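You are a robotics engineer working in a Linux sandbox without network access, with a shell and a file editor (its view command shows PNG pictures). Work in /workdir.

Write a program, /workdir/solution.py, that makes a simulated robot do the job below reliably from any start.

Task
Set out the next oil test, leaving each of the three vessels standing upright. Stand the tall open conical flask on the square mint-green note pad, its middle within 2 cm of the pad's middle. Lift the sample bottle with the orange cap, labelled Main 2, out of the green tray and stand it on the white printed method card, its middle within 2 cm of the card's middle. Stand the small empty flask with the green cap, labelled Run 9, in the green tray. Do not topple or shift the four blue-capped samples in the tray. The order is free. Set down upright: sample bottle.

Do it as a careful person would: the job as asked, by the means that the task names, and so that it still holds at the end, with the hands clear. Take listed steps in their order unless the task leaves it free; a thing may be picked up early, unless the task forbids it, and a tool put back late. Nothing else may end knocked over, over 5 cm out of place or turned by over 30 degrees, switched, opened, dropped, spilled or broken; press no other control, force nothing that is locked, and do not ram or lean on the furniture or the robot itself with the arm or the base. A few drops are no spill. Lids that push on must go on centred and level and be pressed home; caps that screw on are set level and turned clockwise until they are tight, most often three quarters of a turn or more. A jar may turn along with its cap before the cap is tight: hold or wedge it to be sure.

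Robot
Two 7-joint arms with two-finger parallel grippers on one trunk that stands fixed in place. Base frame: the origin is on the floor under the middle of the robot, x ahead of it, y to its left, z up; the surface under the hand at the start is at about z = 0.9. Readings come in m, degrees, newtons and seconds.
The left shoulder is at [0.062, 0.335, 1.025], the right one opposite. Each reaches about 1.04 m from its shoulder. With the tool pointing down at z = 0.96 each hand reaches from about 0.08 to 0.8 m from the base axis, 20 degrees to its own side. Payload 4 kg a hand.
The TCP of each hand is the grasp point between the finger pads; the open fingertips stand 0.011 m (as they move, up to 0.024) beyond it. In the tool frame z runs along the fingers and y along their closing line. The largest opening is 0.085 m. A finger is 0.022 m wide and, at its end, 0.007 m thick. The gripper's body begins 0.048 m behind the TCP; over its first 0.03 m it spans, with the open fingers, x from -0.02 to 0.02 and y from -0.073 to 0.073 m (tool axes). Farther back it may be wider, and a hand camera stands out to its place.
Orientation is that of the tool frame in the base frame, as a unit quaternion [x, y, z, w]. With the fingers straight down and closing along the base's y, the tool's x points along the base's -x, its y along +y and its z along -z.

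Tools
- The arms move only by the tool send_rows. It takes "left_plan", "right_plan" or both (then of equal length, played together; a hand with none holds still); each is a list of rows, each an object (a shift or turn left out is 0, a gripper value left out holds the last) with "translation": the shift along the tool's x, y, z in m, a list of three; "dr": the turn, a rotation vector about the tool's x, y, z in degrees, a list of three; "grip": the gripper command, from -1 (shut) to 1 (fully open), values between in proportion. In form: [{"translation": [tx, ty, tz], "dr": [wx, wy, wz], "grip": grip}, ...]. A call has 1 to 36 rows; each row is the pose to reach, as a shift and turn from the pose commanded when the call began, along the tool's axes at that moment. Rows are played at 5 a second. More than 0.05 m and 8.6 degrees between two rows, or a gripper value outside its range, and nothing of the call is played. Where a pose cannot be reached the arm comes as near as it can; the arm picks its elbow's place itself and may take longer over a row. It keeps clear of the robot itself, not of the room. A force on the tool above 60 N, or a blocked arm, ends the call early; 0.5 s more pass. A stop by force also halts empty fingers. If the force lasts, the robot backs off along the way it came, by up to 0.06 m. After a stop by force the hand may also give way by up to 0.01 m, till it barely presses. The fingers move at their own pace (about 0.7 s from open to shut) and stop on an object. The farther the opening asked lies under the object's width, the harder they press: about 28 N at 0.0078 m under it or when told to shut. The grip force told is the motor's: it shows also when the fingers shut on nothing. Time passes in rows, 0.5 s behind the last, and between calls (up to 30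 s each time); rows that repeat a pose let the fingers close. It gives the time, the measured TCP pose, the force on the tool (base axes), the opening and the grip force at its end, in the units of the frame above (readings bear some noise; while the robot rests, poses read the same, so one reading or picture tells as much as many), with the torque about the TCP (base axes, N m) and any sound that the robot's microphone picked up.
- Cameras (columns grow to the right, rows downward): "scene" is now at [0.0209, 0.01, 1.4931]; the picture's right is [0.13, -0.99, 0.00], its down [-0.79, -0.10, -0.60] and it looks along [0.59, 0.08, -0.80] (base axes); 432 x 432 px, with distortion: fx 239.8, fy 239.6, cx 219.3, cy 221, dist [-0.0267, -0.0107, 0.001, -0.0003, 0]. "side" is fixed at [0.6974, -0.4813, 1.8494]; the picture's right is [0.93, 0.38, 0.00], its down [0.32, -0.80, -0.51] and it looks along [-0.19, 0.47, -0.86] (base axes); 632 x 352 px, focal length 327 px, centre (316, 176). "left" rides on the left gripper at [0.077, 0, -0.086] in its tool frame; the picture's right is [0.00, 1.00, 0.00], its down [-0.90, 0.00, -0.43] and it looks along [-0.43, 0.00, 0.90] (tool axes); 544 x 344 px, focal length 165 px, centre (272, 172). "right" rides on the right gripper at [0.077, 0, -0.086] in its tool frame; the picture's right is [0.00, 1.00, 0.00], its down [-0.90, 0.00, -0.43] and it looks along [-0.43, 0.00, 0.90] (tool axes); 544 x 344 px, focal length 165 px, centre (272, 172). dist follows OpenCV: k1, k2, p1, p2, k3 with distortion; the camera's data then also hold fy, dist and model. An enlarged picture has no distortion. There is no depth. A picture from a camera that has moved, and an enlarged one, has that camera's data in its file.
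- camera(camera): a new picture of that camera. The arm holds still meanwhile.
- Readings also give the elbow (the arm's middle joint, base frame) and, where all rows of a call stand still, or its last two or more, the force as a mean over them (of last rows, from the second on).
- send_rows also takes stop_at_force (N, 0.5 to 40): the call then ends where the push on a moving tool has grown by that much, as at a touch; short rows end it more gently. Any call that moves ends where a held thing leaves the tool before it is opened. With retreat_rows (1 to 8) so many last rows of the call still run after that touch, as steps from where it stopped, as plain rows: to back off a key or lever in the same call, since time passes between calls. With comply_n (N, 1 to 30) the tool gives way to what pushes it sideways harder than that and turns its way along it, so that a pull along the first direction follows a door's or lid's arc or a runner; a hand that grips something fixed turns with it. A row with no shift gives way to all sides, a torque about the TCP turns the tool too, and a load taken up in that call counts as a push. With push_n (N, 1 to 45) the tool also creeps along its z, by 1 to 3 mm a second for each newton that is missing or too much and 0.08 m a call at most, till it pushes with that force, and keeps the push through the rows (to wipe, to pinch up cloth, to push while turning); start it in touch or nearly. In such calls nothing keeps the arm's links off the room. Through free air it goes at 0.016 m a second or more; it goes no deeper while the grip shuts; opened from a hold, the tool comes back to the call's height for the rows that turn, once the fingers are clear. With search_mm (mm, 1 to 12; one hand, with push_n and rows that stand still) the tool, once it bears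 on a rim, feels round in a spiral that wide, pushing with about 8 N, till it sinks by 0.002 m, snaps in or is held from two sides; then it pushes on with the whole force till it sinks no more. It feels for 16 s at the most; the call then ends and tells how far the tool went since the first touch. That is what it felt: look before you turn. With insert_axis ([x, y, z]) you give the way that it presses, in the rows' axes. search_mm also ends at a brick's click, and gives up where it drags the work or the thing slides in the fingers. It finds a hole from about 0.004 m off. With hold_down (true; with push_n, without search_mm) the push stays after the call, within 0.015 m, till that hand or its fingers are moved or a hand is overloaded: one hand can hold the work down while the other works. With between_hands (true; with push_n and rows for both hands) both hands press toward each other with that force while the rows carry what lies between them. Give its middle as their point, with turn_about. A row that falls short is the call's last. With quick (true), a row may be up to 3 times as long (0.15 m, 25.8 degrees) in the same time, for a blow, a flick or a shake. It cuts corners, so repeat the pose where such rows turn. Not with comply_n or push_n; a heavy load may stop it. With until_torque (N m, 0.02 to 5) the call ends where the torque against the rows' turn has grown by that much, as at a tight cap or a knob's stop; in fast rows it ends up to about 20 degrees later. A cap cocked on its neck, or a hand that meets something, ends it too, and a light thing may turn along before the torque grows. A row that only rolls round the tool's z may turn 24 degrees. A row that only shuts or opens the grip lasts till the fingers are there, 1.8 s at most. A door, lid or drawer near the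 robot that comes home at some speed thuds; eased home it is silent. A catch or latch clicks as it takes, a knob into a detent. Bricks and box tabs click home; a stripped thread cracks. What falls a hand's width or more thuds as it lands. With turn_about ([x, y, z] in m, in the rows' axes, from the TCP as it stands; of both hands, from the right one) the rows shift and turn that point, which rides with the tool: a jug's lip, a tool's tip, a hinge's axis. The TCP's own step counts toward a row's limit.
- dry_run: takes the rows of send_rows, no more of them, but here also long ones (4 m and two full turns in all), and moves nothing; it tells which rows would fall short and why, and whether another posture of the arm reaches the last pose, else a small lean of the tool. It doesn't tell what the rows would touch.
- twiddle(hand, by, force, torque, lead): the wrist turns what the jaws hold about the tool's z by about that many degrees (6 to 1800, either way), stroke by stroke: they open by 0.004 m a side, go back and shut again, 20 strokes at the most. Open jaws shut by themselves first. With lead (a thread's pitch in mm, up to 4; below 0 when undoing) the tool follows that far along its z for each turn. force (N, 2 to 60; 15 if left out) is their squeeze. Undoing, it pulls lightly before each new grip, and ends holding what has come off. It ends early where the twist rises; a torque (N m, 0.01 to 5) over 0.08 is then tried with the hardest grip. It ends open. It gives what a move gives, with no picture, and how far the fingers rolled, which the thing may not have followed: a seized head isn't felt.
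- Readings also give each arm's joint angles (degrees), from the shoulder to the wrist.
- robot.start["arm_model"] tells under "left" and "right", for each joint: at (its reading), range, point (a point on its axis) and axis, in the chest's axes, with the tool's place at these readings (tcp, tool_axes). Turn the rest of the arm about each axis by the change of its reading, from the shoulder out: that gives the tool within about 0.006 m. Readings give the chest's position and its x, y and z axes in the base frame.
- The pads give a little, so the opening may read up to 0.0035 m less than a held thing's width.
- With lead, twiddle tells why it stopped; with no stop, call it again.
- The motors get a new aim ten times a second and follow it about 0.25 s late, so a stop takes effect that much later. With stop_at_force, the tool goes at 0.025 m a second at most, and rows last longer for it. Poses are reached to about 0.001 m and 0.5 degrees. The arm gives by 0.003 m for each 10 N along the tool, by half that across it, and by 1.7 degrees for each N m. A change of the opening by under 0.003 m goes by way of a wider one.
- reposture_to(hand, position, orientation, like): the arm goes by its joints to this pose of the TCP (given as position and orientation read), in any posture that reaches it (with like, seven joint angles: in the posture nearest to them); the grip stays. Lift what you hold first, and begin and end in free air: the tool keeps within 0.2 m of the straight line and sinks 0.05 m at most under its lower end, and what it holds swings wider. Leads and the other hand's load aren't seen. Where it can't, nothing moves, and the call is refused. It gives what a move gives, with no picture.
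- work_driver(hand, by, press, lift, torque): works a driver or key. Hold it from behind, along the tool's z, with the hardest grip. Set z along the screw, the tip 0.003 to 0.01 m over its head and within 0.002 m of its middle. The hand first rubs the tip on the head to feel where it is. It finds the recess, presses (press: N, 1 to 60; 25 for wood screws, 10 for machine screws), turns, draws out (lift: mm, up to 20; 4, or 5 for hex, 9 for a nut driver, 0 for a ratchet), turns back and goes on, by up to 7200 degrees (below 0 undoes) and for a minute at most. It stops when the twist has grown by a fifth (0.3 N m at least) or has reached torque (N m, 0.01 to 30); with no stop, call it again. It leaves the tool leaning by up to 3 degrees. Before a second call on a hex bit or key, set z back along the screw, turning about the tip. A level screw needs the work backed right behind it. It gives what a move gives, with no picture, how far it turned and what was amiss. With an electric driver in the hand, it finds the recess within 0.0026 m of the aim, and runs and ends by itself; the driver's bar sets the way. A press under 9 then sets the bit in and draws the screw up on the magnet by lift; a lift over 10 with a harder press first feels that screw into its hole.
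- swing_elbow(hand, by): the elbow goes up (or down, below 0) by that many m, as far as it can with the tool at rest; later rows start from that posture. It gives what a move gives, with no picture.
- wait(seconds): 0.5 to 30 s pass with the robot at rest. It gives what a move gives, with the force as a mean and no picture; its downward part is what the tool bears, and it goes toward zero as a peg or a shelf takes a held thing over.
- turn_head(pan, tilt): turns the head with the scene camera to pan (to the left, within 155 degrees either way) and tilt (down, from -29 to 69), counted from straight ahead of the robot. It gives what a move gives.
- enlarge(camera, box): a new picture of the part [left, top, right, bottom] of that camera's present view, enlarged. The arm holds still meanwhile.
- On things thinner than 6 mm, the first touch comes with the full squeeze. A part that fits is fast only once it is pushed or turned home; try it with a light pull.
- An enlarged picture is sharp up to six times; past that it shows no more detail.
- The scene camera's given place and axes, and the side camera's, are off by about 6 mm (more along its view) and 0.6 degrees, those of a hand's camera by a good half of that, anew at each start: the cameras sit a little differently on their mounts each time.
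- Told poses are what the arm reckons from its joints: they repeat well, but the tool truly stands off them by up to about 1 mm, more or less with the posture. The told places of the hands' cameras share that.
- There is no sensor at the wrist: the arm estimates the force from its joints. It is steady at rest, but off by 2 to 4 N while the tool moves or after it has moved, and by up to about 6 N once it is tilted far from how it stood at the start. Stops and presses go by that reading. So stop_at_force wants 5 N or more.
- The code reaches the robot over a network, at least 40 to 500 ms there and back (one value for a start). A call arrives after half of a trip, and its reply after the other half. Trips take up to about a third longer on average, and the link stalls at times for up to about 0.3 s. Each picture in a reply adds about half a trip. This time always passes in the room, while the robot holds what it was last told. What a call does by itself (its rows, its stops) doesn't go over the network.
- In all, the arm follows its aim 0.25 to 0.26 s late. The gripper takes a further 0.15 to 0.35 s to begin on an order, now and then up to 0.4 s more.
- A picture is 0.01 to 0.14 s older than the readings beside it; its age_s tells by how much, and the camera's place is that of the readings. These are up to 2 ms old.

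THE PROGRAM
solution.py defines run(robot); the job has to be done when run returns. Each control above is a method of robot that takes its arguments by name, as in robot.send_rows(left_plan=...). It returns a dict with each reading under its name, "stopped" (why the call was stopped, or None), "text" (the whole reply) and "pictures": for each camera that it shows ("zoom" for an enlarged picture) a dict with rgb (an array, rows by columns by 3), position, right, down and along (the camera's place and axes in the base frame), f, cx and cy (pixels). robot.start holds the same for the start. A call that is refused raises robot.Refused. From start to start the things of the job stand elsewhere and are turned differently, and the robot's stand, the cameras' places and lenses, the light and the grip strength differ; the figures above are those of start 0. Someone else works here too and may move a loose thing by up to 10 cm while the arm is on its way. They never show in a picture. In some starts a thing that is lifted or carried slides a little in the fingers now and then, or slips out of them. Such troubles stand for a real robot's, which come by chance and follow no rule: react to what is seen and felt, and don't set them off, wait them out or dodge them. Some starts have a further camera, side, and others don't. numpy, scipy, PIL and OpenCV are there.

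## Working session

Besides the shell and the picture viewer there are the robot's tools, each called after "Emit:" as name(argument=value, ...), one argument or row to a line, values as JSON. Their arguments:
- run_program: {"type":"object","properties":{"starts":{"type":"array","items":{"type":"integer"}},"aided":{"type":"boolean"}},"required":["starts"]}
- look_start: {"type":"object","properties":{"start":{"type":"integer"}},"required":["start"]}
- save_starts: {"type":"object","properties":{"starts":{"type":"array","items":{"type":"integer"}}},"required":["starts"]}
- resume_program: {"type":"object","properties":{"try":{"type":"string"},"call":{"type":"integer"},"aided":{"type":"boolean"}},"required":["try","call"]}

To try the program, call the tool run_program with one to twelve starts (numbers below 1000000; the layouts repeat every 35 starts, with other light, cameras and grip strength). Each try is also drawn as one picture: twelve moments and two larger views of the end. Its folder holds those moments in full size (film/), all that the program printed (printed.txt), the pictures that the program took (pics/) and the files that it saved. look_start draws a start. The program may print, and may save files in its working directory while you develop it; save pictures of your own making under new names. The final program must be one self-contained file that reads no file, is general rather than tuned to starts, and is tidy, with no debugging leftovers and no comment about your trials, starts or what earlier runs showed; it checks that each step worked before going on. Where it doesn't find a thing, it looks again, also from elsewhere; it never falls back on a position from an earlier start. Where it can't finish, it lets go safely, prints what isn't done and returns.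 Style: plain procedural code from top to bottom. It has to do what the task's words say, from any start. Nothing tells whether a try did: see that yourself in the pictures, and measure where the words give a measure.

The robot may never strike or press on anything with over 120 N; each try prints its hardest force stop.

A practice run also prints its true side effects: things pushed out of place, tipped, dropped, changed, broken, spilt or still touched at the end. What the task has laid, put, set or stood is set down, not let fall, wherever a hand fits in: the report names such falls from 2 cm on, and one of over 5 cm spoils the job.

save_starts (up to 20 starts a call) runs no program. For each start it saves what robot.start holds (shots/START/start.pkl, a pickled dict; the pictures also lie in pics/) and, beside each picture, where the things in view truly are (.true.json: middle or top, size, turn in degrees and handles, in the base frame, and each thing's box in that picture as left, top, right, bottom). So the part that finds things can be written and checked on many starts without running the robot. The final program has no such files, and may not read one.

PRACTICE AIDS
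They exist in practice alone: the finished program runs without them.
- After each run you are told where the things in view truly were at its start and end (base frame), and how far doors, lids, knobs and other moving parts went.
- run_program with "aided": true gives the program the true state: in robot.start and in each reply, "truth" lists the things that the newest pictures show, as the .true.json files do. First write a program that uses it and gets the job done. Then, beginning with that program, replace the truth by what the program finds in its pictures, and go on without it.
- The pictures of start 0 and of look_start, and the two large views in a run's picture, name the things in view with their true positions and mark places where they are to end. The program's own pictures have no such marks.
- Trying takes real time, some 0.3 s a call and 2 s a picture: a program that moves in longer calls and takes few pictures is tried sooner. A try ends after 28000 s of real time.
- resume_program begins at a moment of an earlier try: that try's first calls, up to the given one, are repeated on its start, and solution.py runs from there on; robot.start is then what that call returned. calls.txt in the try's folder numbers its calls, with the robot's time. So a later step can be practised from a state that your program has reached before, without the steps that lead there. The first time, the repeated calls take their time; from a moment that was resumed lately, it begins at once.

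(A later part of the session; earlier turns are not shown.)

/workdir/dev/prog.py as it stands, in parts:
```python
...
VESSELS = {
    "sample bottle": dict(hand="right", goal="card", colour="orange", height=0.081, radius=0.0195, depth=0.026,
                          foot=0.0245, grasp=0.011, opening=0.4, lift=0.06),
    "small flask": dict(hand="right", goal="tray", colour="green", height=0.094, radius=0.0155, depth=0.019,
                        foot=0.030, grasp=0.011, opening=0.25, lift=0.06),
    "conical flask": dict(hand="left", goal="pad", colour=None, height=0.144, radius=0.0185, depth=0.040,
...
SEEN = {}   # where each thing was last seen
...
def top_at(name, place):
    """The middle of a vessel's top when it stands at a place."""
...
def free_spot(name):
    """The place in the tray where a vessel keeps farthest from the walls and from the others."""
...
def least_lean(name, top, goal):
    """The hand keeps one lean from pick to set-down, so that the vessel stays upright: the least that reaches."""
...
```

Emit:
run_program(
  starts=[9,10,11,12,13,14],
  aided=true,
)

```text
start 9: the program ran to its end; ended at 205 s after 188 calls; force stops 0; side effects: none; picture: runs/010_start9/film.png
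truly, at the start (base frame, m): conical flask middle [0.284, 0.207, 0.972], turned 66.0 degrees; mint note pad middle [0.364, -0.031, 0.904], turned 107.0 degrees; sample bottle middle [0.812, -0.246, 0.942], turned -135.0 degrees; method card middle [0.636, -0.214, 0.9], turned -93.0 degrees; sample flask middle [0.33, -0.2, 0.945], turned -90.0 degrees; sample flask middle [0.778, -0.095, 0.949], turned -132.0 degrees; sample flask middle [0.843, -0.187, 0.949], turned -128.0 degrees; sample bottle middle [0.76, -0.164, 0.942], turned -128.0 degrees; sample bottle middle [0.742, -0.215, 0.942], turned -140.0 degrees; mantle heat switch middle [0.538, 0.176, 0.964], turned to -0.0 degrees (shut 0.0, open 24.0); stirrer dial middle [0.531, 0.231, 0.965], turned to 0.0 degrees (shut 0.0, open 270.0); screw cap middle [0.33, -0.2, 0.985], turned -90.0 degrees; boiling flask middle [0.676, 0.187, 1.081], turned -90.0 degrees; steel elbow middle [0.676, 0.22, 1.216], turned -90.0 degrees; heating mantle middle [0.684, 0.205, 0.999], turned -90.0 degrees; white blanking plug middle [0.557, -0.073, 0.911], turned -90.0 degrees
truly, at the end (base frame, m): conical flask middle [0.364, -0.03, 0.98], turned 45.0 degrees; mint note pad middle [0.364, -0.031, 0.904], turned 107.0 degrees; sample bottle middle [0.636, -0.213, 0.939], turned -130.0 degrees; method card middle [0.637, -0.213, 0.9], turned -92.0 degrees; sample flask middle [0.853, -0.113, 0.949], turned -141.0 degrees; sample flask middle [0.778, -0.095, 0.949], turned -132.0 degrees; sample flask middle [0.843, -0.187, 0.949], turned -128.0 degrees; sample bottle middle [0.76, -0.164, 0.942], turned -128.0 degrees; sample bottle middle [0.742, -0.215, 0.942], turned -140.0 degrees; joint clamp lock screw middle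 [0.622, 0.387, 1.134], turned to 0.0 degrees (shut 0.0, open 180.0); stirrer dial middle [0.531, 0.231, 0.965], turned to 0.0 degrees (shut 0.0, open 270.0); cork ring middle [0.55, -0.45, 0.915], turned -90.0 degrees; black joint clamp middle [0.63, 0.41, 1.133], turned to 0.0 degrees (shut 0.0, open 100.0); mantle heat switch middle [0.538, 0.176, 0.964], turned to -0.0 degrees (shut 0.0, open 24.0); big flange clamp middle [0.663, 0.262, 1.243], turned to -0.0 degrees (shut 0.0, open 60.0); steel elbow middle [0.676, 0.22, 1.216], turned -90.0 degrees
truly, parts that move: mantle heat switch turns from 0 (shut) to 24 (open) degrees: -0 at the start, -0 to -0 on the way, -0 at the end; stirrer dial turns from 0 (shut) to 270 (open) degrees: 0 at the start, 0 to 0 on the way, 0 at the end; big flange clamp turns from 0 (shut) to 60 (open) degrees: -0 at the start, -0 to -0 on the way, -0 at the end; joint clamp lock screw turns from 0 (shut) to 180 (open) degrees: 0 at the start, 0 to 0 on the way, 0 at the end; black joint clamp turns from 0 (shut) to 100 (open) degrees: 0 at the start, 0 to 0 on the way, 0 at the end

start 10: the program ran to its end; ended at 151 s after 198 calls; force stops 0; side effects: none; picture: runs/010_start10/film.png
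truly, at the start (base frame, m): conical flask middle [0.329, 0.101, 0.972], turned 83.0 degrees; mint note pad middle [0.273, -0.015, 0.904], turned 14.0 degrees; sample bottle middle [0.812, -0.346, 0.942], turned -135.0 degrees; method card middle [0.636, -0.314, 0.9], turned -93.0 degrees; sample flask middle [0.33, -0.3, 0.945], turned -90.0 degrees; green tray top [0.805, -0.269, 0.903], turned -90.0 degrees; sample flask middle [0.778, -0.195, 0.949], turned -132.0 degrees; sample flask middle [0.843, -0.287, 0.949], turned -128.0 degrees; sample bottle middle [0.76, -0.264, 0.942], turned -128.0 degrees; sample bottle middle [0.742, -0.315, 0.942], turned -140.0 degrees; screw cap middle [0.33, -0.3, 0.985], turned -90.0 degrees; mantle heat switch middle [0.538, 0.076, 0.964], turned to -0.0 degrees (shut 0.0, open 24.0); steel elbow middle [0.676, 0.12, 1.216], turned -90.0 degrees; stirrer dial middle [0.531, 0.131, 0.965], turned to 0.0 degrees (shut 0.0, open 270.0); boiling flask middle [0.676, 0.087, 1.081], turned -90.0 degrees; big flange clamp middle [0.663, 0.162, 1.243], turned to -0.0 degrees (shut 0.0, open 60.0)
truly, at the end (base frame, m): conical flask middle [0.274, -0.013, 0.98], turned 65.0 degrees; mint note pad middle [0.273, -0.015, 0.904], turned 14.0 degrees; sample bottle middle [0.638, -0.312, 0.939], turned -132.0 degrees; method card middle [0.636, -0.313, 0.9], turned -92.0 degrees; sample flask middle [0.856, -0.213, 0.949], turned -140.0 degrees; green tray top [0.805, -0.269, 0.903], turned -90.0 degrees; sample flask middle [0.778, -0.195, 0.949], turned -132.0 degrees; sample flask middle [0.843, -0.287, 0.949], turned -128.0 degrees; sample bottle middle [0.76, -0.264, 0.942], turned -128.0 degrees; sample bottle middle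 [0.742, -0.315, 0.942], turned -140.0 degrees; joint clamp lock screw middle [0.622, 0.287, 1.134], turned to 0.0 degrees (shut 0.0, open 180.0); black joint clamp middle [0.63, 0.31, 1.133], turned to 0.0 degrees (shut 0.0, open 100.0); cork ring middle [0.55, -0.55, 0.915], turned -90.0 degrees; stirrer dial middle [0.531, 0.131, 0.965], turned to 0.0 degrees (shut 0.0, open 270.0); receiving flask middle [0.667, 0.307, 1.059], turned -90.0 degrees; big flange clamp middle [0.663, 0.162, 1.243], turned to -0.0 degrees (shut 0.0, open 60.0)
truly, parts that move: mantle heat switch turns from 0 (shut) to 24 (open) degrees: -0 at the start, -0 to -0 on the way, -0 at the end; stirrer dial turns from 0 (shut) to 270 (open) degrees: 0 at the start, 0 to 0 on the way, 0 at the end; big flange clamp turns from 0 (shut) to 60 (open) degrees: -0 at the start, -0 to -0 on the way, -0 at the end; joint clamp lock screw turns from 0 (shut) to 180 (open) degrees: 0 at the start, 0 to 0 on the way, 0 at the end; black joint clamp turns from 0 (shut) to 100 (open) degrees: 0 at the start, 0 to 0 on the way, 0 at the end

start 11: the program ran to its end; ended at 202 s after 190 calls; force stops 0; side effects: none; picture: runs/010_start11/film.png
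truly, at the start (base frame, m): conical flask middle [0.357, 0.275, 0.972], turned -45.0 degrees; mint note pad middle [0.334, -0.094, 0.904], turned -93.0 degrees; sample bottle middle [0.812, -0.246, 0.942], turned -135.0 degrees; method card middle [0.636, -0.214, 0.9], turned -93.0 degrees; sample flask middle [0.33, -0.2, 0.945], turned -90.0 degrees; green tray top [0.805, -0.169, 0.903], turned -90.0 degrees; sample flask middle [0.778, -0.095, 0.949], turned -132.0 degrees; sample flask middle [0.843, -0.187, 0.949], turned -128.0 degrees; sample bottle middle [0.76, -0.164, 0.942], turned -128.0 degrees; sample bottle middle [0.742, -0.215, 0.942], turned -140.0 degrees; screw cap middle [0.33, -0.2, 0.985], turned -90.0 degrees; mantle heat switch middle [0.538, 0.176, 0.964], turned to -0.0 degrees (shut 0.0, open 24.0); stirrer dial middle [0.531, 0.231, 0.965], turned to 0.0 degrees (shut 0.0, open 270.0); boiling flask middle [0.676, 0.187, 1.081], turned -90.0 degrees; steel elbow middle [0.676, 0.22, 1.216], turned -90.0 degrees; heating mantle middle [0.684, 0.205, 0.999], turned -90.0 degrees
truly, at the end (base frame, m): conical flask middle [0.334, -0.094, 0.98], turned -93.0 degrees; mint note pad middle [0.334, -0.094, 0.904], turned -93.0 degrees; sample bottle middle [0.638, -0.212, 0.939], turned -129.0 degrees; method card middle [0.637, -0.214, 0.9], turned -92.0 degrees; sample flask middle [0.859, -0.114, 0.949], turned -151.0 degrees; green tray top [0.805, -0.169, 0.903], turned -90.0 degrees; sample flask middle [0.778, -0.095, 0.949], turned -132.0 degrees; sample flask middle [0.843, -0.187, 0.949], turned -128.0 degrees; sample bottle middle [0.76, -0.164, 0.942], turned -128.0 degrees; sample bottle middle [0.742, -0.215, 0.942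], turned -140.0 degrees; stirrer dial middle [0.531, 0.231, 0.965], turned to 0.0 degrees (shut 0.0, open 270.0); cork ring middle [0.55, -0.45, 0.915], turned -90.0 degrees; black joint clamp middle [0.63, 0.41, 1.133], turned to 0.0 degrees (shut 0.0, open 100.0); big flange clamp middle [0.663, 0.262, 1.243], turned to -0.0 degrees (shut 0.0, open 60.0); steel elbow middle [0.676, 0.22, 1.216], turned -90.0 degrees; lab beaker middle [0.63, -0.67, 0.947], turned -60.0 degrees
truly, parts that move: mantle heat switch turns from 0 (shut) to 24 (open) degrees: -0 at the start, -0 to -0 on the way, -0 at the end; stirrer dial turns from 0 (shut) to 270 (open) degrees: 0 at the start, 0 to 0 on the way, 0 at the end; big flange clamp turns from 0 (shut) to 60 (open) degrees: -0 at the start, -0 to -0 on the way, -0 at the end; black joint clamp turns from 0 (shut) to 100 (open) degrees: 0 at the start, 0 to 0 on the way, 0 at the end; joint clamp lock screw turns from 0 (shut) to 180 (open) degrees: 0 at the start, 0 to 0 on the way, 0 at the end

start 12: the program ran to its end; ended at 231 s after 188 calls; force stops 0; side effects: none; picture: runs/010_start12/film.png
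truly, at the start (base frame, m): conical flask middle [0.338, 0.209, 0.972], turned 119.0 degrees; mint note pad middle [0.401, -0.053, 0.904], turned 172.0 degrees; sample bottle middle [0.812, -0.246, 0.942], turned -135.0 degrees; method card middle [0.636, -0.214, 0.9], turned -93.0 degrees; sample flask middle [0.33, -0.2, 0.945], turned -90.0 degrees; green tray top [0.805, -0.169, 0.903], turned -90.0 degrees; sample flask middle [0.778, -0.095, 0.949], turned -132.0 degrees; sample flask middle [0.843, -0.187, 0.949], turned -128.0 degrees; sample bottle middle [0.76, -0.164, 0.942], turned -128.0 degrees; sample bottle middle [0.742, -0.215, 0.942], turned -140.0 degrees; screw cap middle [0.33, -0.2, 0.985], turned -90.0 degrees; mantle heat switch middle [0.538, 0.176, 0.964], turned to -0.0 degrees (shut 0.0, open 24.0); stirrer dial middle [0.531, 0.231, 0.965], turned to 0.0 degrees (shut 0.0, open 270.0); blue shop towel middle [0.52, -0.093, 0.9], its own corners [[0.448, 0.04, 0.902], [0.456, -0.23, 0.9], [0.591, -0.226, 0.9], [0.583, 0.044, 0.9]], 100% lying open; steel hose barb middle [0.545, -0.099, 0.914], turned -90.0 degrees; white blanking plug middle [0.557, -0.073, 0.911], turned -90.0 degrees
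truly, at the end (base frame, m): conical flask middle [0.401, -0.052, 0.98], turned 96.0 degrees; mint note pad middle [0.401, -0.053, 0.904], turned 172.0 degrees; sample bottle middle [0.635, -0.209, 0.939], turned -130.0 degrees; method card middle [0.637, -0.214, 0.9], turned -93.0 degrees; sample flask middle [0.861, -0.114, 0.949], turned -150.0 degrees; green tray top [0.805, -0.169, 0.903], turned -90.0 degrees; sample flask middle [0.778, -0.095, 0.949], turned -132.0 degrees; sample flask middle [0.843, -0.187, 0.949], turned -128.0 degrees; sample bottle middle [0.76, -0.164, 0.942], turned -128.0 degrees; sample bottle middle [0.742, -0.215, 0.942], turned -140.0 degrees; stirrer dial middle [0.531, 0.231, 0.965], turned to 0.0 degrees (shut 0.0, open 270.0); joint clamp lock screw middle [0.622, 0.387, 1.134], turned to 0.0 degrees (shut 0.0, open 180.0); cork ring middle [0.55, -0.45, 0.915], turned -90.0 degrees; black joint clamp middle [0.63, 0.41, 1.133], turned to 0.0 degrees (shut 0.0, open 100.0); mantle heat switch middle [0.538, 0.176, 0.964], turned to -0.0 degrees (shut 0.0, open 24.0); big flange clamp middle [0.663, 0.262, 1.243], turned to -0.0 degrees (shut 0.0, open 60.0)
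truly, parts that move: mantle heat switch turns from 0 (shut) to 24 (open) degrees: -0 at the start, -0 to -0 on the way, -0 at the end; stirrer dial turns from 0 (shut) to 270 (open) degrees: 0 at the start, 0 to 0 on the way, 0 at the end; joint clamp lock screw turns from 0 (shut) to 180 (open) degrees: 0 at the start, 0 to 0 on the way, 0 at the end; black joint clamp turns from 0 (shut) to 100 (open) degrees: 0 at the start, 0 to 0 on the way, 0 at the end; big flange clamp turns from 0 (shut) to 60 (open) degrees: -0 at the start, -0 to -0 on the way, -0 at the end

start 13: the program ran to its end; ended at 212 s after 250 calls; force stops 0; side effects: none; picture: runs/010_start13/film.png
truly, at the start (base frame, m): conical flask middle [0.377, 0.31, 0.972], turned 4.0 degrees; mint note pad middle [0.385, -0.11, 0.904], turned -9.0 degrees; sample bottle middle [0.812, -0.246, 0.942], turned -135.0 degrees; method card middle [0.636, -0.214, 0.9], turned -93.0 degrees; sample flask middle [0.33, -0.2, 0.945], turned -90.0 degrees; green tray top [0.805, -0.169, 0.903], turned -90.0 degrees; sample flask middle [0.778, -0.095, 0.949], turned -132.0 degrees; sample flask middle [0.843, -0.187, 0.949], turned -128.0 degrees; sample bottle middle [0.76, -0.164, 0.942], turned -128.0 degrees; sample bottle middle [0.742, -0.215, 0.942], turned -140.0 degrees; screw cap middle [0.33, -0.2, 0.985], turned -90.0 degrees; mantle heat switch middle [0.538, 0.176, 0.964], turned to -0.0 degrees (shut 0.0, open 24.0); boiling flask middle [0.676, 0.187, 1.081], turned -90.0 degrees; stirrer dial middle [0.531, 0.231, 0.965], turned to 0.0 degrees (shut 0.0, open 270.0); steel elbow middle [0.676, 0.22, 1.216], turned -90.0 degrees; heating mantle middle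 [0.684, 0.205, 0.999], turned -90.0 degrees
truly, at the end (base frame, m): conical flask middle [0.386, -0.108, 0.98], turned -144.0 degrees; mint note pad middle [0.385, -0.11, 0.904], turned -9.0 degrees; sample bottle middle [0.634, -0.211, 0.939], turned -141.0 degrees; method card middle [0.637, -0.213, 0.9], turned -93.0 degrees; sample flask middle [0.852, -0.115, 0.949], turned -140.0 degrees; green tray top [0.805, -0.169, 0.903], turned -90.0 degrees; sample flask middle [0.778, -0.095, 0.949], turned -132.0 degrees; sample flask middle [0.843, -0.187, 0.949], turned -128.0 degrees; sample bottle middle [0.76, -0.164, 0.942], turned -128.0 degrees; sample bottle middle [0.742, -0.215, 0.942], turned -140.0 degrees; stirrer dial middle [0.531, 0.231, 0.965], turned to 0.0 degrees (shut 0.0, open 270.0); cork ring middle [0.55, -0.45, 0.915], turned -90.0 degrees; black joint clamp middle [0.63, 0.41, 1.133], turned to 0.0 degrees (shut 0.0, open 100.0); big flange clamp middle [0.663, 0.262, 1.243], turned to -0.0 degrees (shut 0.0, open 60.0); steel elbow middle [0.676, 0.22, 1.216], turned -90.0 degrees; lab beaker middle [0.63, -0.67, 0.947], turned -60.0 degrees
truly, parts that move: mantle heat switch turns from 0 (shut) to 24 (open) degrees: -0 at the start, -0 to -0 on the way, -0 at the end; stirrer dial turns from 0 (shut) to 270 (open) degrees: 0 at the start, 0 to 0 on the way, 0 at the end; big flange clamp turns from 0 (shut) to 60 (open) degrees: -0 at the start, -0 to -0 on the way, -0 at the end; black joint clamp turns from 0 (shut) to 100 (open) degrees: 0 at the start, 0 to 0 on the way, 0 at the end; joint clamp lock screw turns from 0 (shut) to 180 (open) degrees: 0 at the start, 0 to 0 on the way, 0 at the end

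start 14: the program ran to its end; ended at 181 s after 202 calls; force stops 0; side effects: none; picture: runs/010_start14/film.png
truly, at the start (base frame, m): conical flask middle [0.432, 0.339, 0.972], turned -155.0 degrees; mint note pad middle [0.33, -0.015, 0.904], turned -43.0 degrees; sample bottle middle [0.862, -0.196, 0.942], turned -135.0 degrees; method card middle [0.686, -0.164, 0.9], turned -93.0 degrees; sample flask middle [0.38, -0.15, 0.945], turned -90.0 degrees; sample flask middle [0.828, -0.045, 0.949], turned -132.0 degrees; sample flask middle [0.893, -0.137, 0.949], turned -128.0 degrees; sample bottle middle [0.81, -0.114, 0.942], turned -128.0 degrees; sample bottle middle [0.792, -0.165, 0.942], turned -140.0 degrees; screw cap middle [0.38, -0.15, 0.985], turned -90.0 degrees; mantle heat switch middle [0.588, 0.226, 0.964], turned to -0.0 degrees (shut 0.0, open 24.0); stirrer dial middle [0.581, 0.281, 0.965], turned to 0.0 degrees (shut 0.0, open 270.0); blue shop towel middle [0.57, -0.043, 0.9], its own corners [[0.498, 0.09, 0.902], [0.506, -0.18, 0.9], [0.641, -0.176, 0.9], [0.633, 0.094, 0.9]], 100% lying open; white blanking plug middle [0.607, -0.023, 0.911], turned -90.0 degrees; steel hose barb middle [0.595, -0.049, 0.914], turned -90.0 degrees; cork ring middle [0.6, -0.4, 0.915], turned -90.0 degrees
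truly, at the end (base frame, m): conical flask middle [0.331, -0.015, 0.98], turned 148.0 degrees; mint note pad middle [0.33, -0.015, 0.904], turned -43.0 degrees; sample bottle middle [0.688, -0.164, 0.939], turned -130.0 degrees; method card middle [0.687, -0.163, 0.9], turned -92.0 degrees; sample flask middle [0.913, -0.067, 0.949], turned -143.0 degrees; sample flask middle [0.828, -0.045, 0.949], turned -132.0 degrees; sample flask middle [0.893, -0.137, 0.949], turned -128.0 degrees; sample bottle middle [0.81, -0.114, 0.942], turned -128.0 degrees; sample bottle middle [0.792, -0.165, 0.942], turned -140.0 degrees; stirrer dial middle [0.581, 0.281, 0.965], turned to 0.0 degrees (shut 0.0, open 270.0); mantle heat switch middle [0.588, 0.226, 0.964], turned to -0.0 degrees (shut 0.0, open 24.0); cork ring middle [0.6, -0.4, 0.915], turned -90.0 degrees; joint clamp lock screw middle [0.672, 0.437, 1.134], turned to 0.0 degrees (shut 0.0, open 180.0); lab beaker middle [0.68, -0.62, 0.947], turned -60.0 degrees; big flange clamp middle [0.713, 0.312, 1.243], turned to -0.0 degrees (shut 0.0, open 60.0); black joint clamp middle [0.68, 0.46, 1.133], turned to 0.0 degrees (shut 0.0, open 100.0)
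truly, parts that move: mantle heat switch turns from 0 (shut) to 24 (open) degrees: -0 at the start, -0 to -0 on the way, -0 at the end; stirrer dial turns from 0 (shut) to 270 (open) degrees: 0 at the start, 0 to 0 on the way, 0 at the end; big flange clamp turns from 0 (shut) to 60 (open) degrees: -0 at the start, -0 to -0 on the way, -0 at the end; black joint clamp turns from 0 (shut) to 100 (open) degrees: 0 at the start, 0 to 0 on the way, 0 at the end; joint clamp lock screw turns from 0 (shut) to 180 (open) degrees: 0 at the start, 0 to 0 on the way, 0 at the end
```

```bash
cd /workdir/dev; python rep.py 010; python holds.py 010
```

```text
== 010_start9 calls #188 grasps 3 leans ['25', '33', '0']
    moved {} conical off 1
== 010_start10 calls #198 grasps 3 leans ['25', '30', '0']
    moved {} conical off 2
== 010_start11 calls #190 grasps 3 leans ['25', '34', '0']
    moved {} conical off 0
== 010_start12 calls #188 grasps 3 leans ['25', '33', '0']
    moved {} conical off 1
== 010_start13 calls #250 grasps 5 leans ['25', '25', '32', '0', '0']
    #39   follow right t 40.5 2 [0.808, -0.248, 1.044] err [-0.3, 0.3, 0.2] 0.1 stopped in row 5 (right hand): the held thing left the tool; the comma [-9, 55, -56, 40, 50, 75, -17] w 0.0
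    #39 sample bottle: it slipped out of the fingers
    #170 conical flask: it slid in the fingers
    moved {} conical off 2
== 010_start14 calls #202 grasps 4 leans ['29', '43', '0', '0']
    moved {} conical off 1
010_start9 bott:0 | flas:0,-2 | coni:0,-2
010_start10 bott:0t2 | flas:0,-2 | coni:0,-2
010_start11 bott:0 | flas:0,2 | coni:0,2
010_start12 bott:0 | flas:0 | coni:0
010_start13 bott:0SLIP | bott:0,2 | flas:0 | coni:0,34 | coni:0,-2
010_start14 bott:0 | flas:0 | coni:0
```

```bash
cd /workdir/dev; cat > tp.py <<'E'
exec(open('prog.py').read())
B,F=VESSELS['sample bottle'],VESSELS['small flask']
for dx in (-0.05,0,0.05,0.1,0.15):
    row=[]
    for dy in (-0.15,-0.1,-0.05,0,0.05,0.1):
        o=np.array([dx,dy,0]); SEEN.clear()
        SEEN['tray']=np.array([0.805,-0.169,0])+o; SEEN['samples']=[(np.array(p)+o,v) for p,v in (([0.843,-0.187,0.997],F),([0.778,-0.095,0.997],F),([0.742,-0.215,0.984],B),([0.76,-0.164,0.984],B))]
        a=np.array([0.812,-0.246,0.984])+o; g=np.array([0.636,-0.214,0.981])+o
        def L(*x):
            try: return least_lean(*x)
            except Trouble: return 'X'
        r=L('sample bottle',a,g); SEEN['sample bottle']=g
        row.append((r,L('small flask',np.array([0.33,-0.2,0.994])+o,top_at('small flask',free_spot('small flask')))))
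    print(dx,row)
E
python tp.py
```

```text
-0.05 [(25, 25), (25, 25), (25, 25), (25, 26), (25, 28), (25, 31)]
0 [(25, 29), (25, 30), (25, 32), (25, 33), (25, 36), (25, 39)]
0.05 [(27, 37), (27, 38), (27, 39), (28, 41), (29, 44), (31, 46)]
0.1 [(35, 45), (35, 46), (35, 48), (36, 50), (37, 52), (39, 55)]
0.15 [(44, 55), (44, 'X'), (44, 'X'), (44, 'X'), (45, 'X'), (47, 'X')]
```

Emit:
run_program(
  starts=[15,16,17,18,19,40],
  aided=true,
)

```text
start 15: the program ran to its end; ended at 171 s after 231 calls; force stops 0; side effects: none; picture: runs/011_start15/film.png
truly, at the start (base frame, m): conical flask middle [0.395, 0.267, 0.972], turned -80.0 degrees; mint note pad middle [0.26, -0.018, 0.904], turned 88.0 degrees; sample bottle middle [0.812, -0.246, 0.942], turned -135.0 degrees; method card middle [0.636, -0.214, 0.9], turned -93.0 degrees; sample flask middle [0.33, -0.2, 0.945], turned -90.0 degrees; green tray top [0.805, -0.169, 0.903], turned -90.0 degrees; sample flask middle [0.778, -0.095, 0.949], turned -132.0 degrees; sample flask middle [0.843, -0.187, 0.949], turned -128.0 degrees; sample bottle middle [0.76, -0.164, 0.942], turned -128.0 degrees; sample bottle middle [0.742, -0.215, 0.942], turned -140.0 degrees; screw cap middle [0.33, -0.2, 0.985], turned -90.0 degrees; mantle heat switch middle [0.538, 0.176, 0.964], turned to -0.0 degrees (shut 0.0, open 24.0); stirrer dial middle [0.531, 0.231, 0.965], turned to 0.0 degrees (shut 0.0, open 270.0); steel elbow middle [0.676, 0.22, 1.216], turned -90.0 degrees; boiling flask middle [0.676, 0.187, 1.081], turned -90.0 degrees; big flange clamp middle [0.663, 0.262, 1.243], turned to -0.0 degrees (shut 0.0, open 60.0)
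truly, at the end (base frame, m): conical flask middle [0.26, -0.02, 0.98], turned 144.0 degrees; mint note pad middle [0.26, -0.018, 0.904], turned 88.0 degrees; sample bottle middle [0.637, -0.214, 0.939], turned -130.0 degrees; method card middle [0.637, -0.214, 0.9], turned -92.0 degrees; sample flask middle [0.859, -0.115, 0.949], turned -150.0 degrees; green tray top [0.805, -0.169, 0.903], turned -90.0 degrees; sample flask middle [0.778, -0.095, 0.949], turned -132.0 degrees; sample flask middle [0.843, -0.187, 0.949], turned -128.0 degrees; sample bottle middle [0.76, -0.164, 0.942], turned -128.0 degrees; sample bottle middle [0.742, -0.215, 0.942], turned -140.0 degrees; joint clamp lock screw middle [0.622, 0.387, 1.134], turned to 0.0 degrees (shut 0.0, open 180.0); stirrer dial middle [0.531, 0.231, 0.965], turned to 0.0 degrees (shut 0.0, open 270.0); cork ring middle [0.55, -0.45, 0.915], turned -90.0 degrees; black joint clamp middle [0.63, 0.41, 1.133], turned to 0.0 degrees (shut 0.0, open 100.0); mantle heat switch middle [0.538, 0.176, 0.964], turned to -0.0 degrees (shut 0.0, open 24.0); big flange clamp middle [0.663, 0.262, 1.243], turned to -0.0 degrees (shut 0.0, open 60.0)
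truly, parts that move: mantle heat switch turns from 0 (shut) to 24 (open) degrees: -0 at the start, -0 to -0 on the way, -0 at the end; stirrer dial turns from 0 (shut) to 270 (open) degrees: 0 at the start, 0 to 0 on the way, 0 at the end; big flange clamp turns from 0 (shut) to 60 (open) degrees: -0 at the start, -0 to -0 on the way, -0 at the end; joint clamp lock screw turns from 0 (shut) to 180 (open) degrees: 0 at the start, 0 to 0 on the way, 0 at the end; black joint clamp turns from 0 (shut) to 100 (open) degrees: 0 at the start, 0 to 0 on the way, 0 at the end

start 16: the program ran to its end; ended at 141 s after 196 calls; force stops 0; side effects: none; picture: runs/011_start16/film.png
truly, at the start (base frame, m): conical flask middle [0.392, 0.121, 0.972], turned -70.0 degrees; mint note pad middle [0.317, -0.008, 0.904], turned -17.0 degrees; sample bottle middle [0.862, -0.196, 0.942], turned -135.0 degrees; method card middle [0.686, -0.164, 0.9], turned -93.0 degrees; sample flask middle [0.38, -0.15, 0.945], turned -90.0 degrees; green tray top [0.855, -0.119, 0.903], turned -90.0 degrees; sample flask middle [0.828, -0.045, 0.949], turned -132.0 degrees; sample flask middle [0.893, -0.137, 0.949], turned -128.0 degrees; sample bottle middle [0.81, -0.114, 0.942], turned -128.0 degrees; sample bottle middle [0.792, -0.165, 0.942], turned -140.0 degrees; screw cap middle [0.38, -0.15, 0.985], turned -90.0 degrees; mantle heat switch middle [0.588, 0.226, 0.964], turned to -0.0 degrees (shut 0.0, open 24.0); stirrer dial middle [0.581, 0.281, 0.965], turned to 0.0 degrees (shut 0.0, open 270.0); cork ring middle [0.6, -0.4, 0.915], turned -90.0 degrees; blue shop towel middle [0.57, -0.043, 0.9], its own corners [[0.498, 0.09, 0.902],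 [0.506, -0.18, 0.9], [0.641, -0.176, 0.9], [0.633, 0.094, 0.9]], 100% lying open; white blanking plug middle [0.607, -0.023, 0.911], turned -90.0 degrees
truly, at the end (base frame, m): conical flask middle [0.318, -0.01, 0.98], turned -89.0 degrees; mint note pad middle [0.317, -0.008, 0.904], turned -17.0 degrees; sample bottle middle [0.686, -0.163, 0.939], turned -130.0 degrees; method card middle [0.687, -0.164, 0.9], turned -92.0 degrees; sample flask middle [0.901, -0.065, 0.949], turned -142.0 degrees; green tray top [0.855, -0.119, 0.903], turned -90.0 degrees; sample flask middle [0.828, -0.045, 0.949], turned -132.0 degrees; sample flask middle [0.893, -0.137, 0.949], turned -128.0 degrees; sample bottle middle [0.81, -0.114, 0.942], turned -128.0 degrees; sample bottle middle [0.792, -0.165, 0.942], turned -140.0 degrees; stirrer dial middle [0.581, 0.281, 0.965], turned to 0.0 degrees (shut 0.0, open 270.0); mantle heat switch middle [0.588, 0.226, 0.964], turned to -0.0 degrees (shut 0.0, open 24.0); cork ring middle [0.6, -0.4, 0.915], turned -90.0 degrees; lab beaker middle [0.68, -0.62, 0.947], turned -60.0 degrees; big flange clamp middle [0.713, 0.312, 1.243], turned to -0.0 degrees (shut 0.0, open 60.0); black joint clamp middle [0.68, 0.46, 1.133], turned to 0.0 degrees (shut 0.0, open 100.0)
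truly, parts that move: mantle heat switch turns from 0 (shut) to 24 (open) degrees: -0 at the start, -0 to -0 on the way, -0 at the end; stirrer dial turns from 0 (shut) to 270 (open) degrees: 0 at the start, 0 to 0 on the way, 0 at the end; big flange clamp turns from 0 (shut) to 60 (open) degrees: -0 at the start, -0 to -0 on the way, -0 at the end; black joint clamp turns from 0 (shut) to 100 (open) degrees: 0 at the start, 0 to 0 on the way, 0 at the end; joint clamp lock screw turns from 0 (shut) to 180 (open) degrees: 0 at the start, 0 to 0 on the way, 0 at the end

start 17: the program ran to its end; ended at 182 s after 188 calls; force stops 0; side effects: none; picture: runs/011_start17/film.png
truly, at the start (base frame, m): conical flask middle [0.434, 0.2, 0.972], turned -102.0 degrees; mint note pad middle [0.377, -0.1, 0.904], turned 79.0 degrees; sample bottle middle [0.862, -0.246, 0.942], turned -135.0 degrees; method card middle [0.686, -0.214, 0.9], turned -93.0 degrees; sample flask middle [0.38, -0.2, 0.945], turned -90.0 degrees; sample flask middle [0.828, -0.095, 0.949], turned -132.0 degrees; sample flask middle [0.893, -0.187, 0.949], turned -128.0 degrees; sample bottle middle [0.81, -0.164, 0.942], turned -128.0 degrees; sample bottle middle [0.792, -0.215, 0.942], turned -140.0 degrees; screw cap middle [0.38, -0.2, 0.985], turned -90.0 degrees; mantle heat switch middle [0.588, 0.176, 0.964], turned to -0.0 degrees (shut 0.0, open 24.0); stirrer dial middle [0.581, 0.231, 0.965], turned to 0.0 degrees (shut 0.0, open 270.0); cork ring middle [0.6, -0.45, 0.915], turned -90.0 degrees; boiling flask middle [0.726, 0.187, 1.081], turned -90.0 degrees; steel elbow middle [0.726, 0.22, 1.216], turned -90.0 degrees; white blanking plug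 middle [0.607, -0.073, 0.911], turned -90.0 degrees
truly, at the end (base frame, m): conical flask middle [0.38, -0.098, 0.98], turned -139.0 degrees; mint note pad middle [0.377, -0.1, 0.904], turned 79.0 degrees; sample bottle middle [0.686, -0.214, 0.939], turned -130.0 degrees; method card middle [0.687, -0.213, 0.9], turned -92.0 degrees; sample flask middle [0.907, -0.114, 0.949], turned -148.0 degrees; sample flask middle [0.828, -0.095, 0.949], turned -132.0 degrees; sample flask middle [0.893, -0.187, 0.949], turned -128.0 degrees; sample bottle middle [0.81, -0.164, 0.942], turned -128.0 degrees; sample bottle middle [0.792, -0.215, 0.942], turned -140.0 degrees; cork ring middle [0.6, -0.45, 0.915], turned -90.0 degrees; stirrer dial middle [0.581, 0.231, 0.965], turned to 0.0 degrees (shut 0.0, open 270.0); black joint clamp middle [0.68, 0.41, 1.133], turned to 0.0 degrees (shut 0.0, open 100.0); big flange clamp middle [0.713, 0.262, 1.243], turned to -0.0 degrees (shut 0.0, open 60.0); lab beaker middle [0.68, -0.67, 0.947], turned -60.0 degrees; steel elbow middle [0.726, 0.22, 1.216], turned -90.0 degrees; boiling flask middle [0.726, 0.187, 1.081], turned -90.0 degrees
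truly, parts that move: mantle heat switch turns from 0 (shut) to 24 (open) degrees: -0 at the start, -0 to -0 on the way, -0 at the end; stirrer dial turns from 0 (shut) to 270 (open) degrees: 0 at the start, 0 to 0 on the way, 0 at the end; joint clamp lock screw turns from 0 (shut) to 180 (open) degrees: 0 at the start, 0 to 0 on the way, 0 at the end; black joint clamp turns from 0 (shut) to 100 (open) degrees: 0 at the start, 0 to 0 on the way, 0 at the end; big flange clamp turns from 0 (shut) to 60 (open) degrees: -0 at the start, -0 to -0 on the way, -0 at the end

start 18: the program ran to its end; ended at 165 s after 188 calls; force stops 0; side effects: none; picture: runs/011_start18/film.png
truly, at the start (base frame, m): conical flask middle [0.293, 0.286, 0.972], turned -135.0 degrees; mint note pad middle [0.385, -0.074, 0.904], turned -84.0 degrees; sample bottle middle [0.812, -0.246, 0.942], turned -135.0 degrees; method card middle [0.636, -0.214, 0.9], turned -93.0 degrees; sample flask middle [0.33, -0.2, 0.945], turned -90.0 degrees; green tray top [0.805, -0.169, 0.903], turned -90.0 degrees; sample flask middle [0.778, -0.095, 0.949], turned -132.0 degrees; sample flask middle [0.843, -0.187, 0.949], turned -128.0 degrees; sample bottle middle [0.76, -0.164, 0.942], turned -128.0 degrees; sample bottle middle [0.742, -0.215, 0.942], turned -140.0 degrees; mantle heat switch middle [0.538, 0.176, 0.964], turned to -0.0 degrees (shut 0.0, open 24.0); stirrer dial middle [0.531, 0.231, 0.965], turned to 0.0 degrees (shut 0.0, open 270.0); screw cap middle [0.33, -0.2, 0.985], turned -90.0 degrees; boiling flask middle [0.676, 0.187, 1.081], turned -90.0 degrees; white blanking plug middle [0.557, -0.073, 0.911], turned -90.0 degrees; blue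 shop towel middle [0.52, -0.093, 0.9], its own corners [[0.448, 0.04, 0.902], [0.456, -0.23, 0.9], [0.591, -0.226, 0.9], [0.583, 0.044, 0.9]], 100% lying open
truly, at the end (base frame, m): conical flask middle [0.387, -0.076, 0.98], turned -177.0 degrees; mint note pad middle [0.385, -0.074, 0.904], turned -84.0 degrees; sample bottle middle [0.636, -0.217, 0.939], turned -130.0 degrees; method card middle [0.637, -0.214, 0.9], turned -93.0 degrees; sample flask middle [0.862, -0.117, 0.949], turned -150.0 degrees; green tray top [0.805, -0.169, 0.903], turned -90.0 degrees; sample flask middle [0.778, -0.095, 0.949], turned -132.0 degrees; sample flask middle [0.843, -0.187, 0.949], turned -128.0 degrees; sample bottle middle [0.76, -0.164, 0.942], turned -128.0 degrees; sample bottle middle [0.742, -0.215, 0.942], turned -140.0 degrees; stirrer dial middle [0.531, 0.231, 0.965], turned to 0.0 degrees (shut 0.0, open 270.0); joint clamp lock screw middle [0.622, 0.387, 1.134], turned to 0.0 degrees (shut 0.0, open 180.0); cork ring middle [0.55, -0.45, 0.915], turned -90.0 degrees; black joint clamp middle [0.63, 0.41, 1.133], turned to 0.0 degrees (shut 0.0, open 100.0); mantle heat switch middle [0.538, 0.176, 0.964], turned to -0.0 degrees (shut 0.0, open 24.0); big flange clamp middle [0.663, 0.262, 1.243], turned to -0.0 degrees (shut 0.0, open 60.0)
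truly, parts that move: mantle heat switch turns from 0 (shut) to 24 (open) degrees: -0 at the start, -0 to -0 on the way, -0 at the end; stirrer dial turns from 0 (shut) to 270 (open) degrees: 0 at the start, 0 to 0 on the way, 0 at the end; big flange clamp turns from 0 (shut) to 60 (open) degrees: -0 at the start, -0 to -0 on the way, -0 at the end; black joint clamp turns from 0 (shut) to 100 (open) degrees: 0 at the start, 0 to 0 on the way, 0 at the end; joint clamp lock screw turns from 0 (shut) to 180 (open) degrees: 0 at the start, 0 to 0 on the way, 0 at the end

start 19: the program ran to its end; ended at 152 s after 188 calls; force stops 0; side effects: none; picture: runs/011_start19/film.png
truly, at the start (base frame, m): conical flask middle [0.276, 0.332, 0.972], turned 14.0 degrees; mint note pad middle [0.293, 0.003, 0.904], turned 23.0 degrees; sample bottle middle [0.812, -0.246, 0.942], turned -135.0 degrees; method card middle [0.636, -0.214, 0.9], turned -93.0 degrees; sample flask middle [0.33, -0.2, 0.945], turned -90.0 degrees; sample flask middle [0.778, -0.095, 0.949], turned -132.0 degrees; sample flask middle [0.843, -0.187, 0.949], turned -128.0 degrees; sample bottle middle [0.76, -0.164, 0.942], turned -128.0 degrees; sample bottle middle [0.742, -0.215, 0.942], turned -140.0 degrees; mantle heat switch middle [0.538, 0.176, 0.964], turned to -0.0 degrees (shut 0.0, open 24.0); stirrer dial middle [0.531, 0.231, 0.965], turned to 0.0 degrees (shut 0.0, open 270.0); screw cap middle [0.33, -0.2, 0.985], turned -90.0 degrees; boiling flask middle [0.676, 0.187, 1.081], turned -90.0 degrees; white blanking plug middle [0.557, -0.073, 0.911], turned -90.0 degrees; steel elbow middle [0.676, 0.22, 1.216], turned -90.0 degrees; blue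 shop towel middle [0.52, -0.093, 0.9], its own corners [[0.448, 0.04, 0.902], [0.456, -0.23, 0.9], [0.591, -0.226, 0.9], [0.583, 0.044, 0.9]], 100% lying open
truly, at the end (base frame, m): conical flask middle [0.295, 0.004, 0.98], turned -38.0 degrees; mint note pad middle [0.293, 0.003, 0.904], turned 23.0 degrees; sample bottle middle [0.639, -0.216, 0.939], turned -129.0 degrees; method card middle [0.636, -0.214, 0.9], turned -92.0 degrees; sample flask middle [0.862, -0.115, 0.949], turned -152.0 degrees; sample flask middle [0.778, -0.095, 0.949], turned -132.0 degrees; sample flask middle [0.843, -0.187, 0.949], turned -128.0 degrees; sample bottle middle [0.76, -0.164, 0.942], turned -128.0 degrees; sample bottle middle [0.742, -0.215, 0.942], turned -140.0 degrees; joint clamp lock screw middle [0.622, 0.387, 1.134], turned to 0.0 degrees (shut 0.0, open 180.0); stirrer dial middle [0.531, 0.231, 0.965], turned to 0.0 degrees (shut 0.0, open 270.0); cork ring middle [0.55, -0.45, 0.915], turned -90.0 degrees; black joint clamp middle [0.63, 0.41, 1.133], turned to 0.0 degrees (shut 0.0, open 100.0); mantle heat switch middle [0.538, 0.176, 0.964], turned to -0.0 degrees (shut 0.0, open 24.0); big flange clamp middle [0.663, 0.262, 1.243], turned to -0.0 degrees (shut 0.0, open 60.0); steel elbow middle [0.676, 0.22, 1.216], turned -90.0 degrees
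truly, parts that move: mantle heat switch turns from 0 (shut) to 24 (open) degrees: -0 at the start, -0 to -0 on the way, -0 at the end; stirrer dial turns from 0 (shut) to 270 (open) degrees: 0 at the start, 0 to 0 on the way, 0 at the end; big flange clamp turns from 0 (shut) to 60 (open) degrees: -0 at the start, -0 to -0 on the way, -0 at the end; joint clamp lock screw turns from 0 (shut) to 180 (open) degrees: 0 at the start, 0 to 0 on the way, 0 at the end; black joint clamp turns from 0 (shut) to 100 (open) degrees: 0 at the start, 0 to 0 on the way, 0 at the end

start 40: the program ran to its end; ended at 190 s after 210 calls; force stops 0; side effects: none; picture: runs/011_start40/film.png
truly, at the start (base frame, m): conical flask middle [0.406, 0.057, 0.972], turned 164.0 degrees; mint note pad middle [0.433, -0.084, 0.904], turned 85.0 degrees; sample bottle middle [0.912, -0.246, 0.942], turned -135.0 degrees; method card middle [0.736, -0.214, 0.9], turned -93.0 degrees; sample flask middle [0.43, -0.2, 0.945], turned -90.0 degrees; sample flask middle [0.878, -0.095, 0.949], turned -132.0 degrees; sample flask middle [0.943, -0.187, 0.949], turned -128.0 degrees; sample bottle middle [0.86, -0.164, 0.942], turned -128.0 degrees; sample bottle middle [0.842, -0.215, 0.942], turned -140.0 degrees; screw cap middle [0.43, -0.2, 0.985], turned -90.0 degrees; cork ring middle [0.65, -0.45, 0.915], turned -90.0 degrees; mantle heat switch middle [0.638, 0.176, 0.964], turned to -0.0 degrees (shut 0.0, open 24.0); stirrer dial middle [0.631, 0.231, 0.965], turned to 0.0 degrees (shut 0.0, open 270.0); blue shop towel middle [0.62, -0.093, 0.9], its own corners [[0.548, 0.04, 0.902], [0.556, -0.23, 0.9], [0.691, -0.226, 0.9], [0.683, 0.044, 0.9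]], 100% lying open; steel hose barb middle [0.645, -0.099, 0.914], turned -90.0 degrees; white blanking plug middle [0.657, -0.073, 0.911], turned -90.0 degrees
truly, at the end (base frame, m): conical flask middle [0.433, -0.085, 0.98], turned 157.0 degrees; mint note pad middle [0.433, -0.084, 0.904], turned 85.0 degrees; sample bottle middle [0.738, -0.214, 0.939], turned -130.0 degrees; method card middle [0.737, -0.213, 0.9], turned -92.0 degrees; sample flask middle [0.96, -0.115, 0.949], turned -145.0 degrees; sample flask middle [0.878, -0.095, 0.949], turned -132.0 degrees; sample flask middle [0.943, -0.187, 0.949], turned -128.0 degrees; sample bottle middle [0.86, -0.164, 0.942], turned -128.0 degrees; sample bottle middle [0.842, -0.215, 0.942], turned -140.0 degrees; cork ring middle [0.65, -0.45, 0.915], turned -90.0 degrees; stirrer dial middle [0.631, 0.231, 0.965], turned to 0.0 degrees (shut 0.0, open 270.0); mantle heat switch middle [0.638, 0.176, 0.964], turned to -0.0 degrees (shut 0.0, open 24.0); black joint clamp middle [0.73, 0.41, 1.133], turned to 0.0 degrees (shut 0.0, open 100.0); lab beaker middle [0.73, -0.67, 0.947], turned -60.0 degrees; big flange clamp middle [0.763, 0.262, 1.243], turned to -0.0 degrees (shut 0.0, open 60.0)
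truly, parts that move: mantle heat switch turns from 0 (shut) to 24 (open) degrees: -0 at the start, -0 to -0 on the way, -0 at the end; stirrer dial turns from 0 (shut) to 270 (open) degrees: 0 at the start, 0 to 0 on the way, 0 at the end; black joint clamp turns from 0 (shut) to 100 (open) degrees: 0 at the start, 0 to 0 on the way, 0 at the end; big flange clamp turns from 0 (shut) to 60 (open) degrees: -0 at the start, -0 to -0 on the way, -0 at the end; joint clamp lock screw turns from 0 (shut) to 180 (open) degrees: 0 at the start, 0 to 0 on the way, 0 at the end
```

```bash
cd /workdir/dev; python rep.py 011; python holds.py 011
```

```text
== 011_start15 calls #231 grasps 4 leans ['25', '34', '0', '0']
    #144 conical flask: it slid in the fingers
    moved {} conical off 2
== 011_start16 calls #196 grasps 3 leans ['29', '42', '0']
    moved {} conical off 2
== 011_start17 calls #188 grasps 3 leans ['28', '41', '0']
    moved {} conical off 4
== 011_start18 calls #188 grasps 3 leans ['25', '34', '0']
    moved {} conical off 3
== 011_start19 calls #188 grasps 3 leans ['25', '34', '0']
    moved {} conical off 2
== 011_start40 calls #210 grasps 4 leans ['36', '49', '50', '0']
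    moved {} conical off 1
011_start15 bott:0 | flas:0 | coni:0,32 | coni:0,2
011_start16 bott:0t2 | flas:0 | coni:0,-2
011_start17 bott:0 | flas:0,2 | coni:0,-2
011_start18 bott:0 | flas:0 | coni:0,2
011_start19 bott:0t2 | flas:0,2 | coni:0
011_start40 bott:0 | flas:0,-2 | coni:0
```

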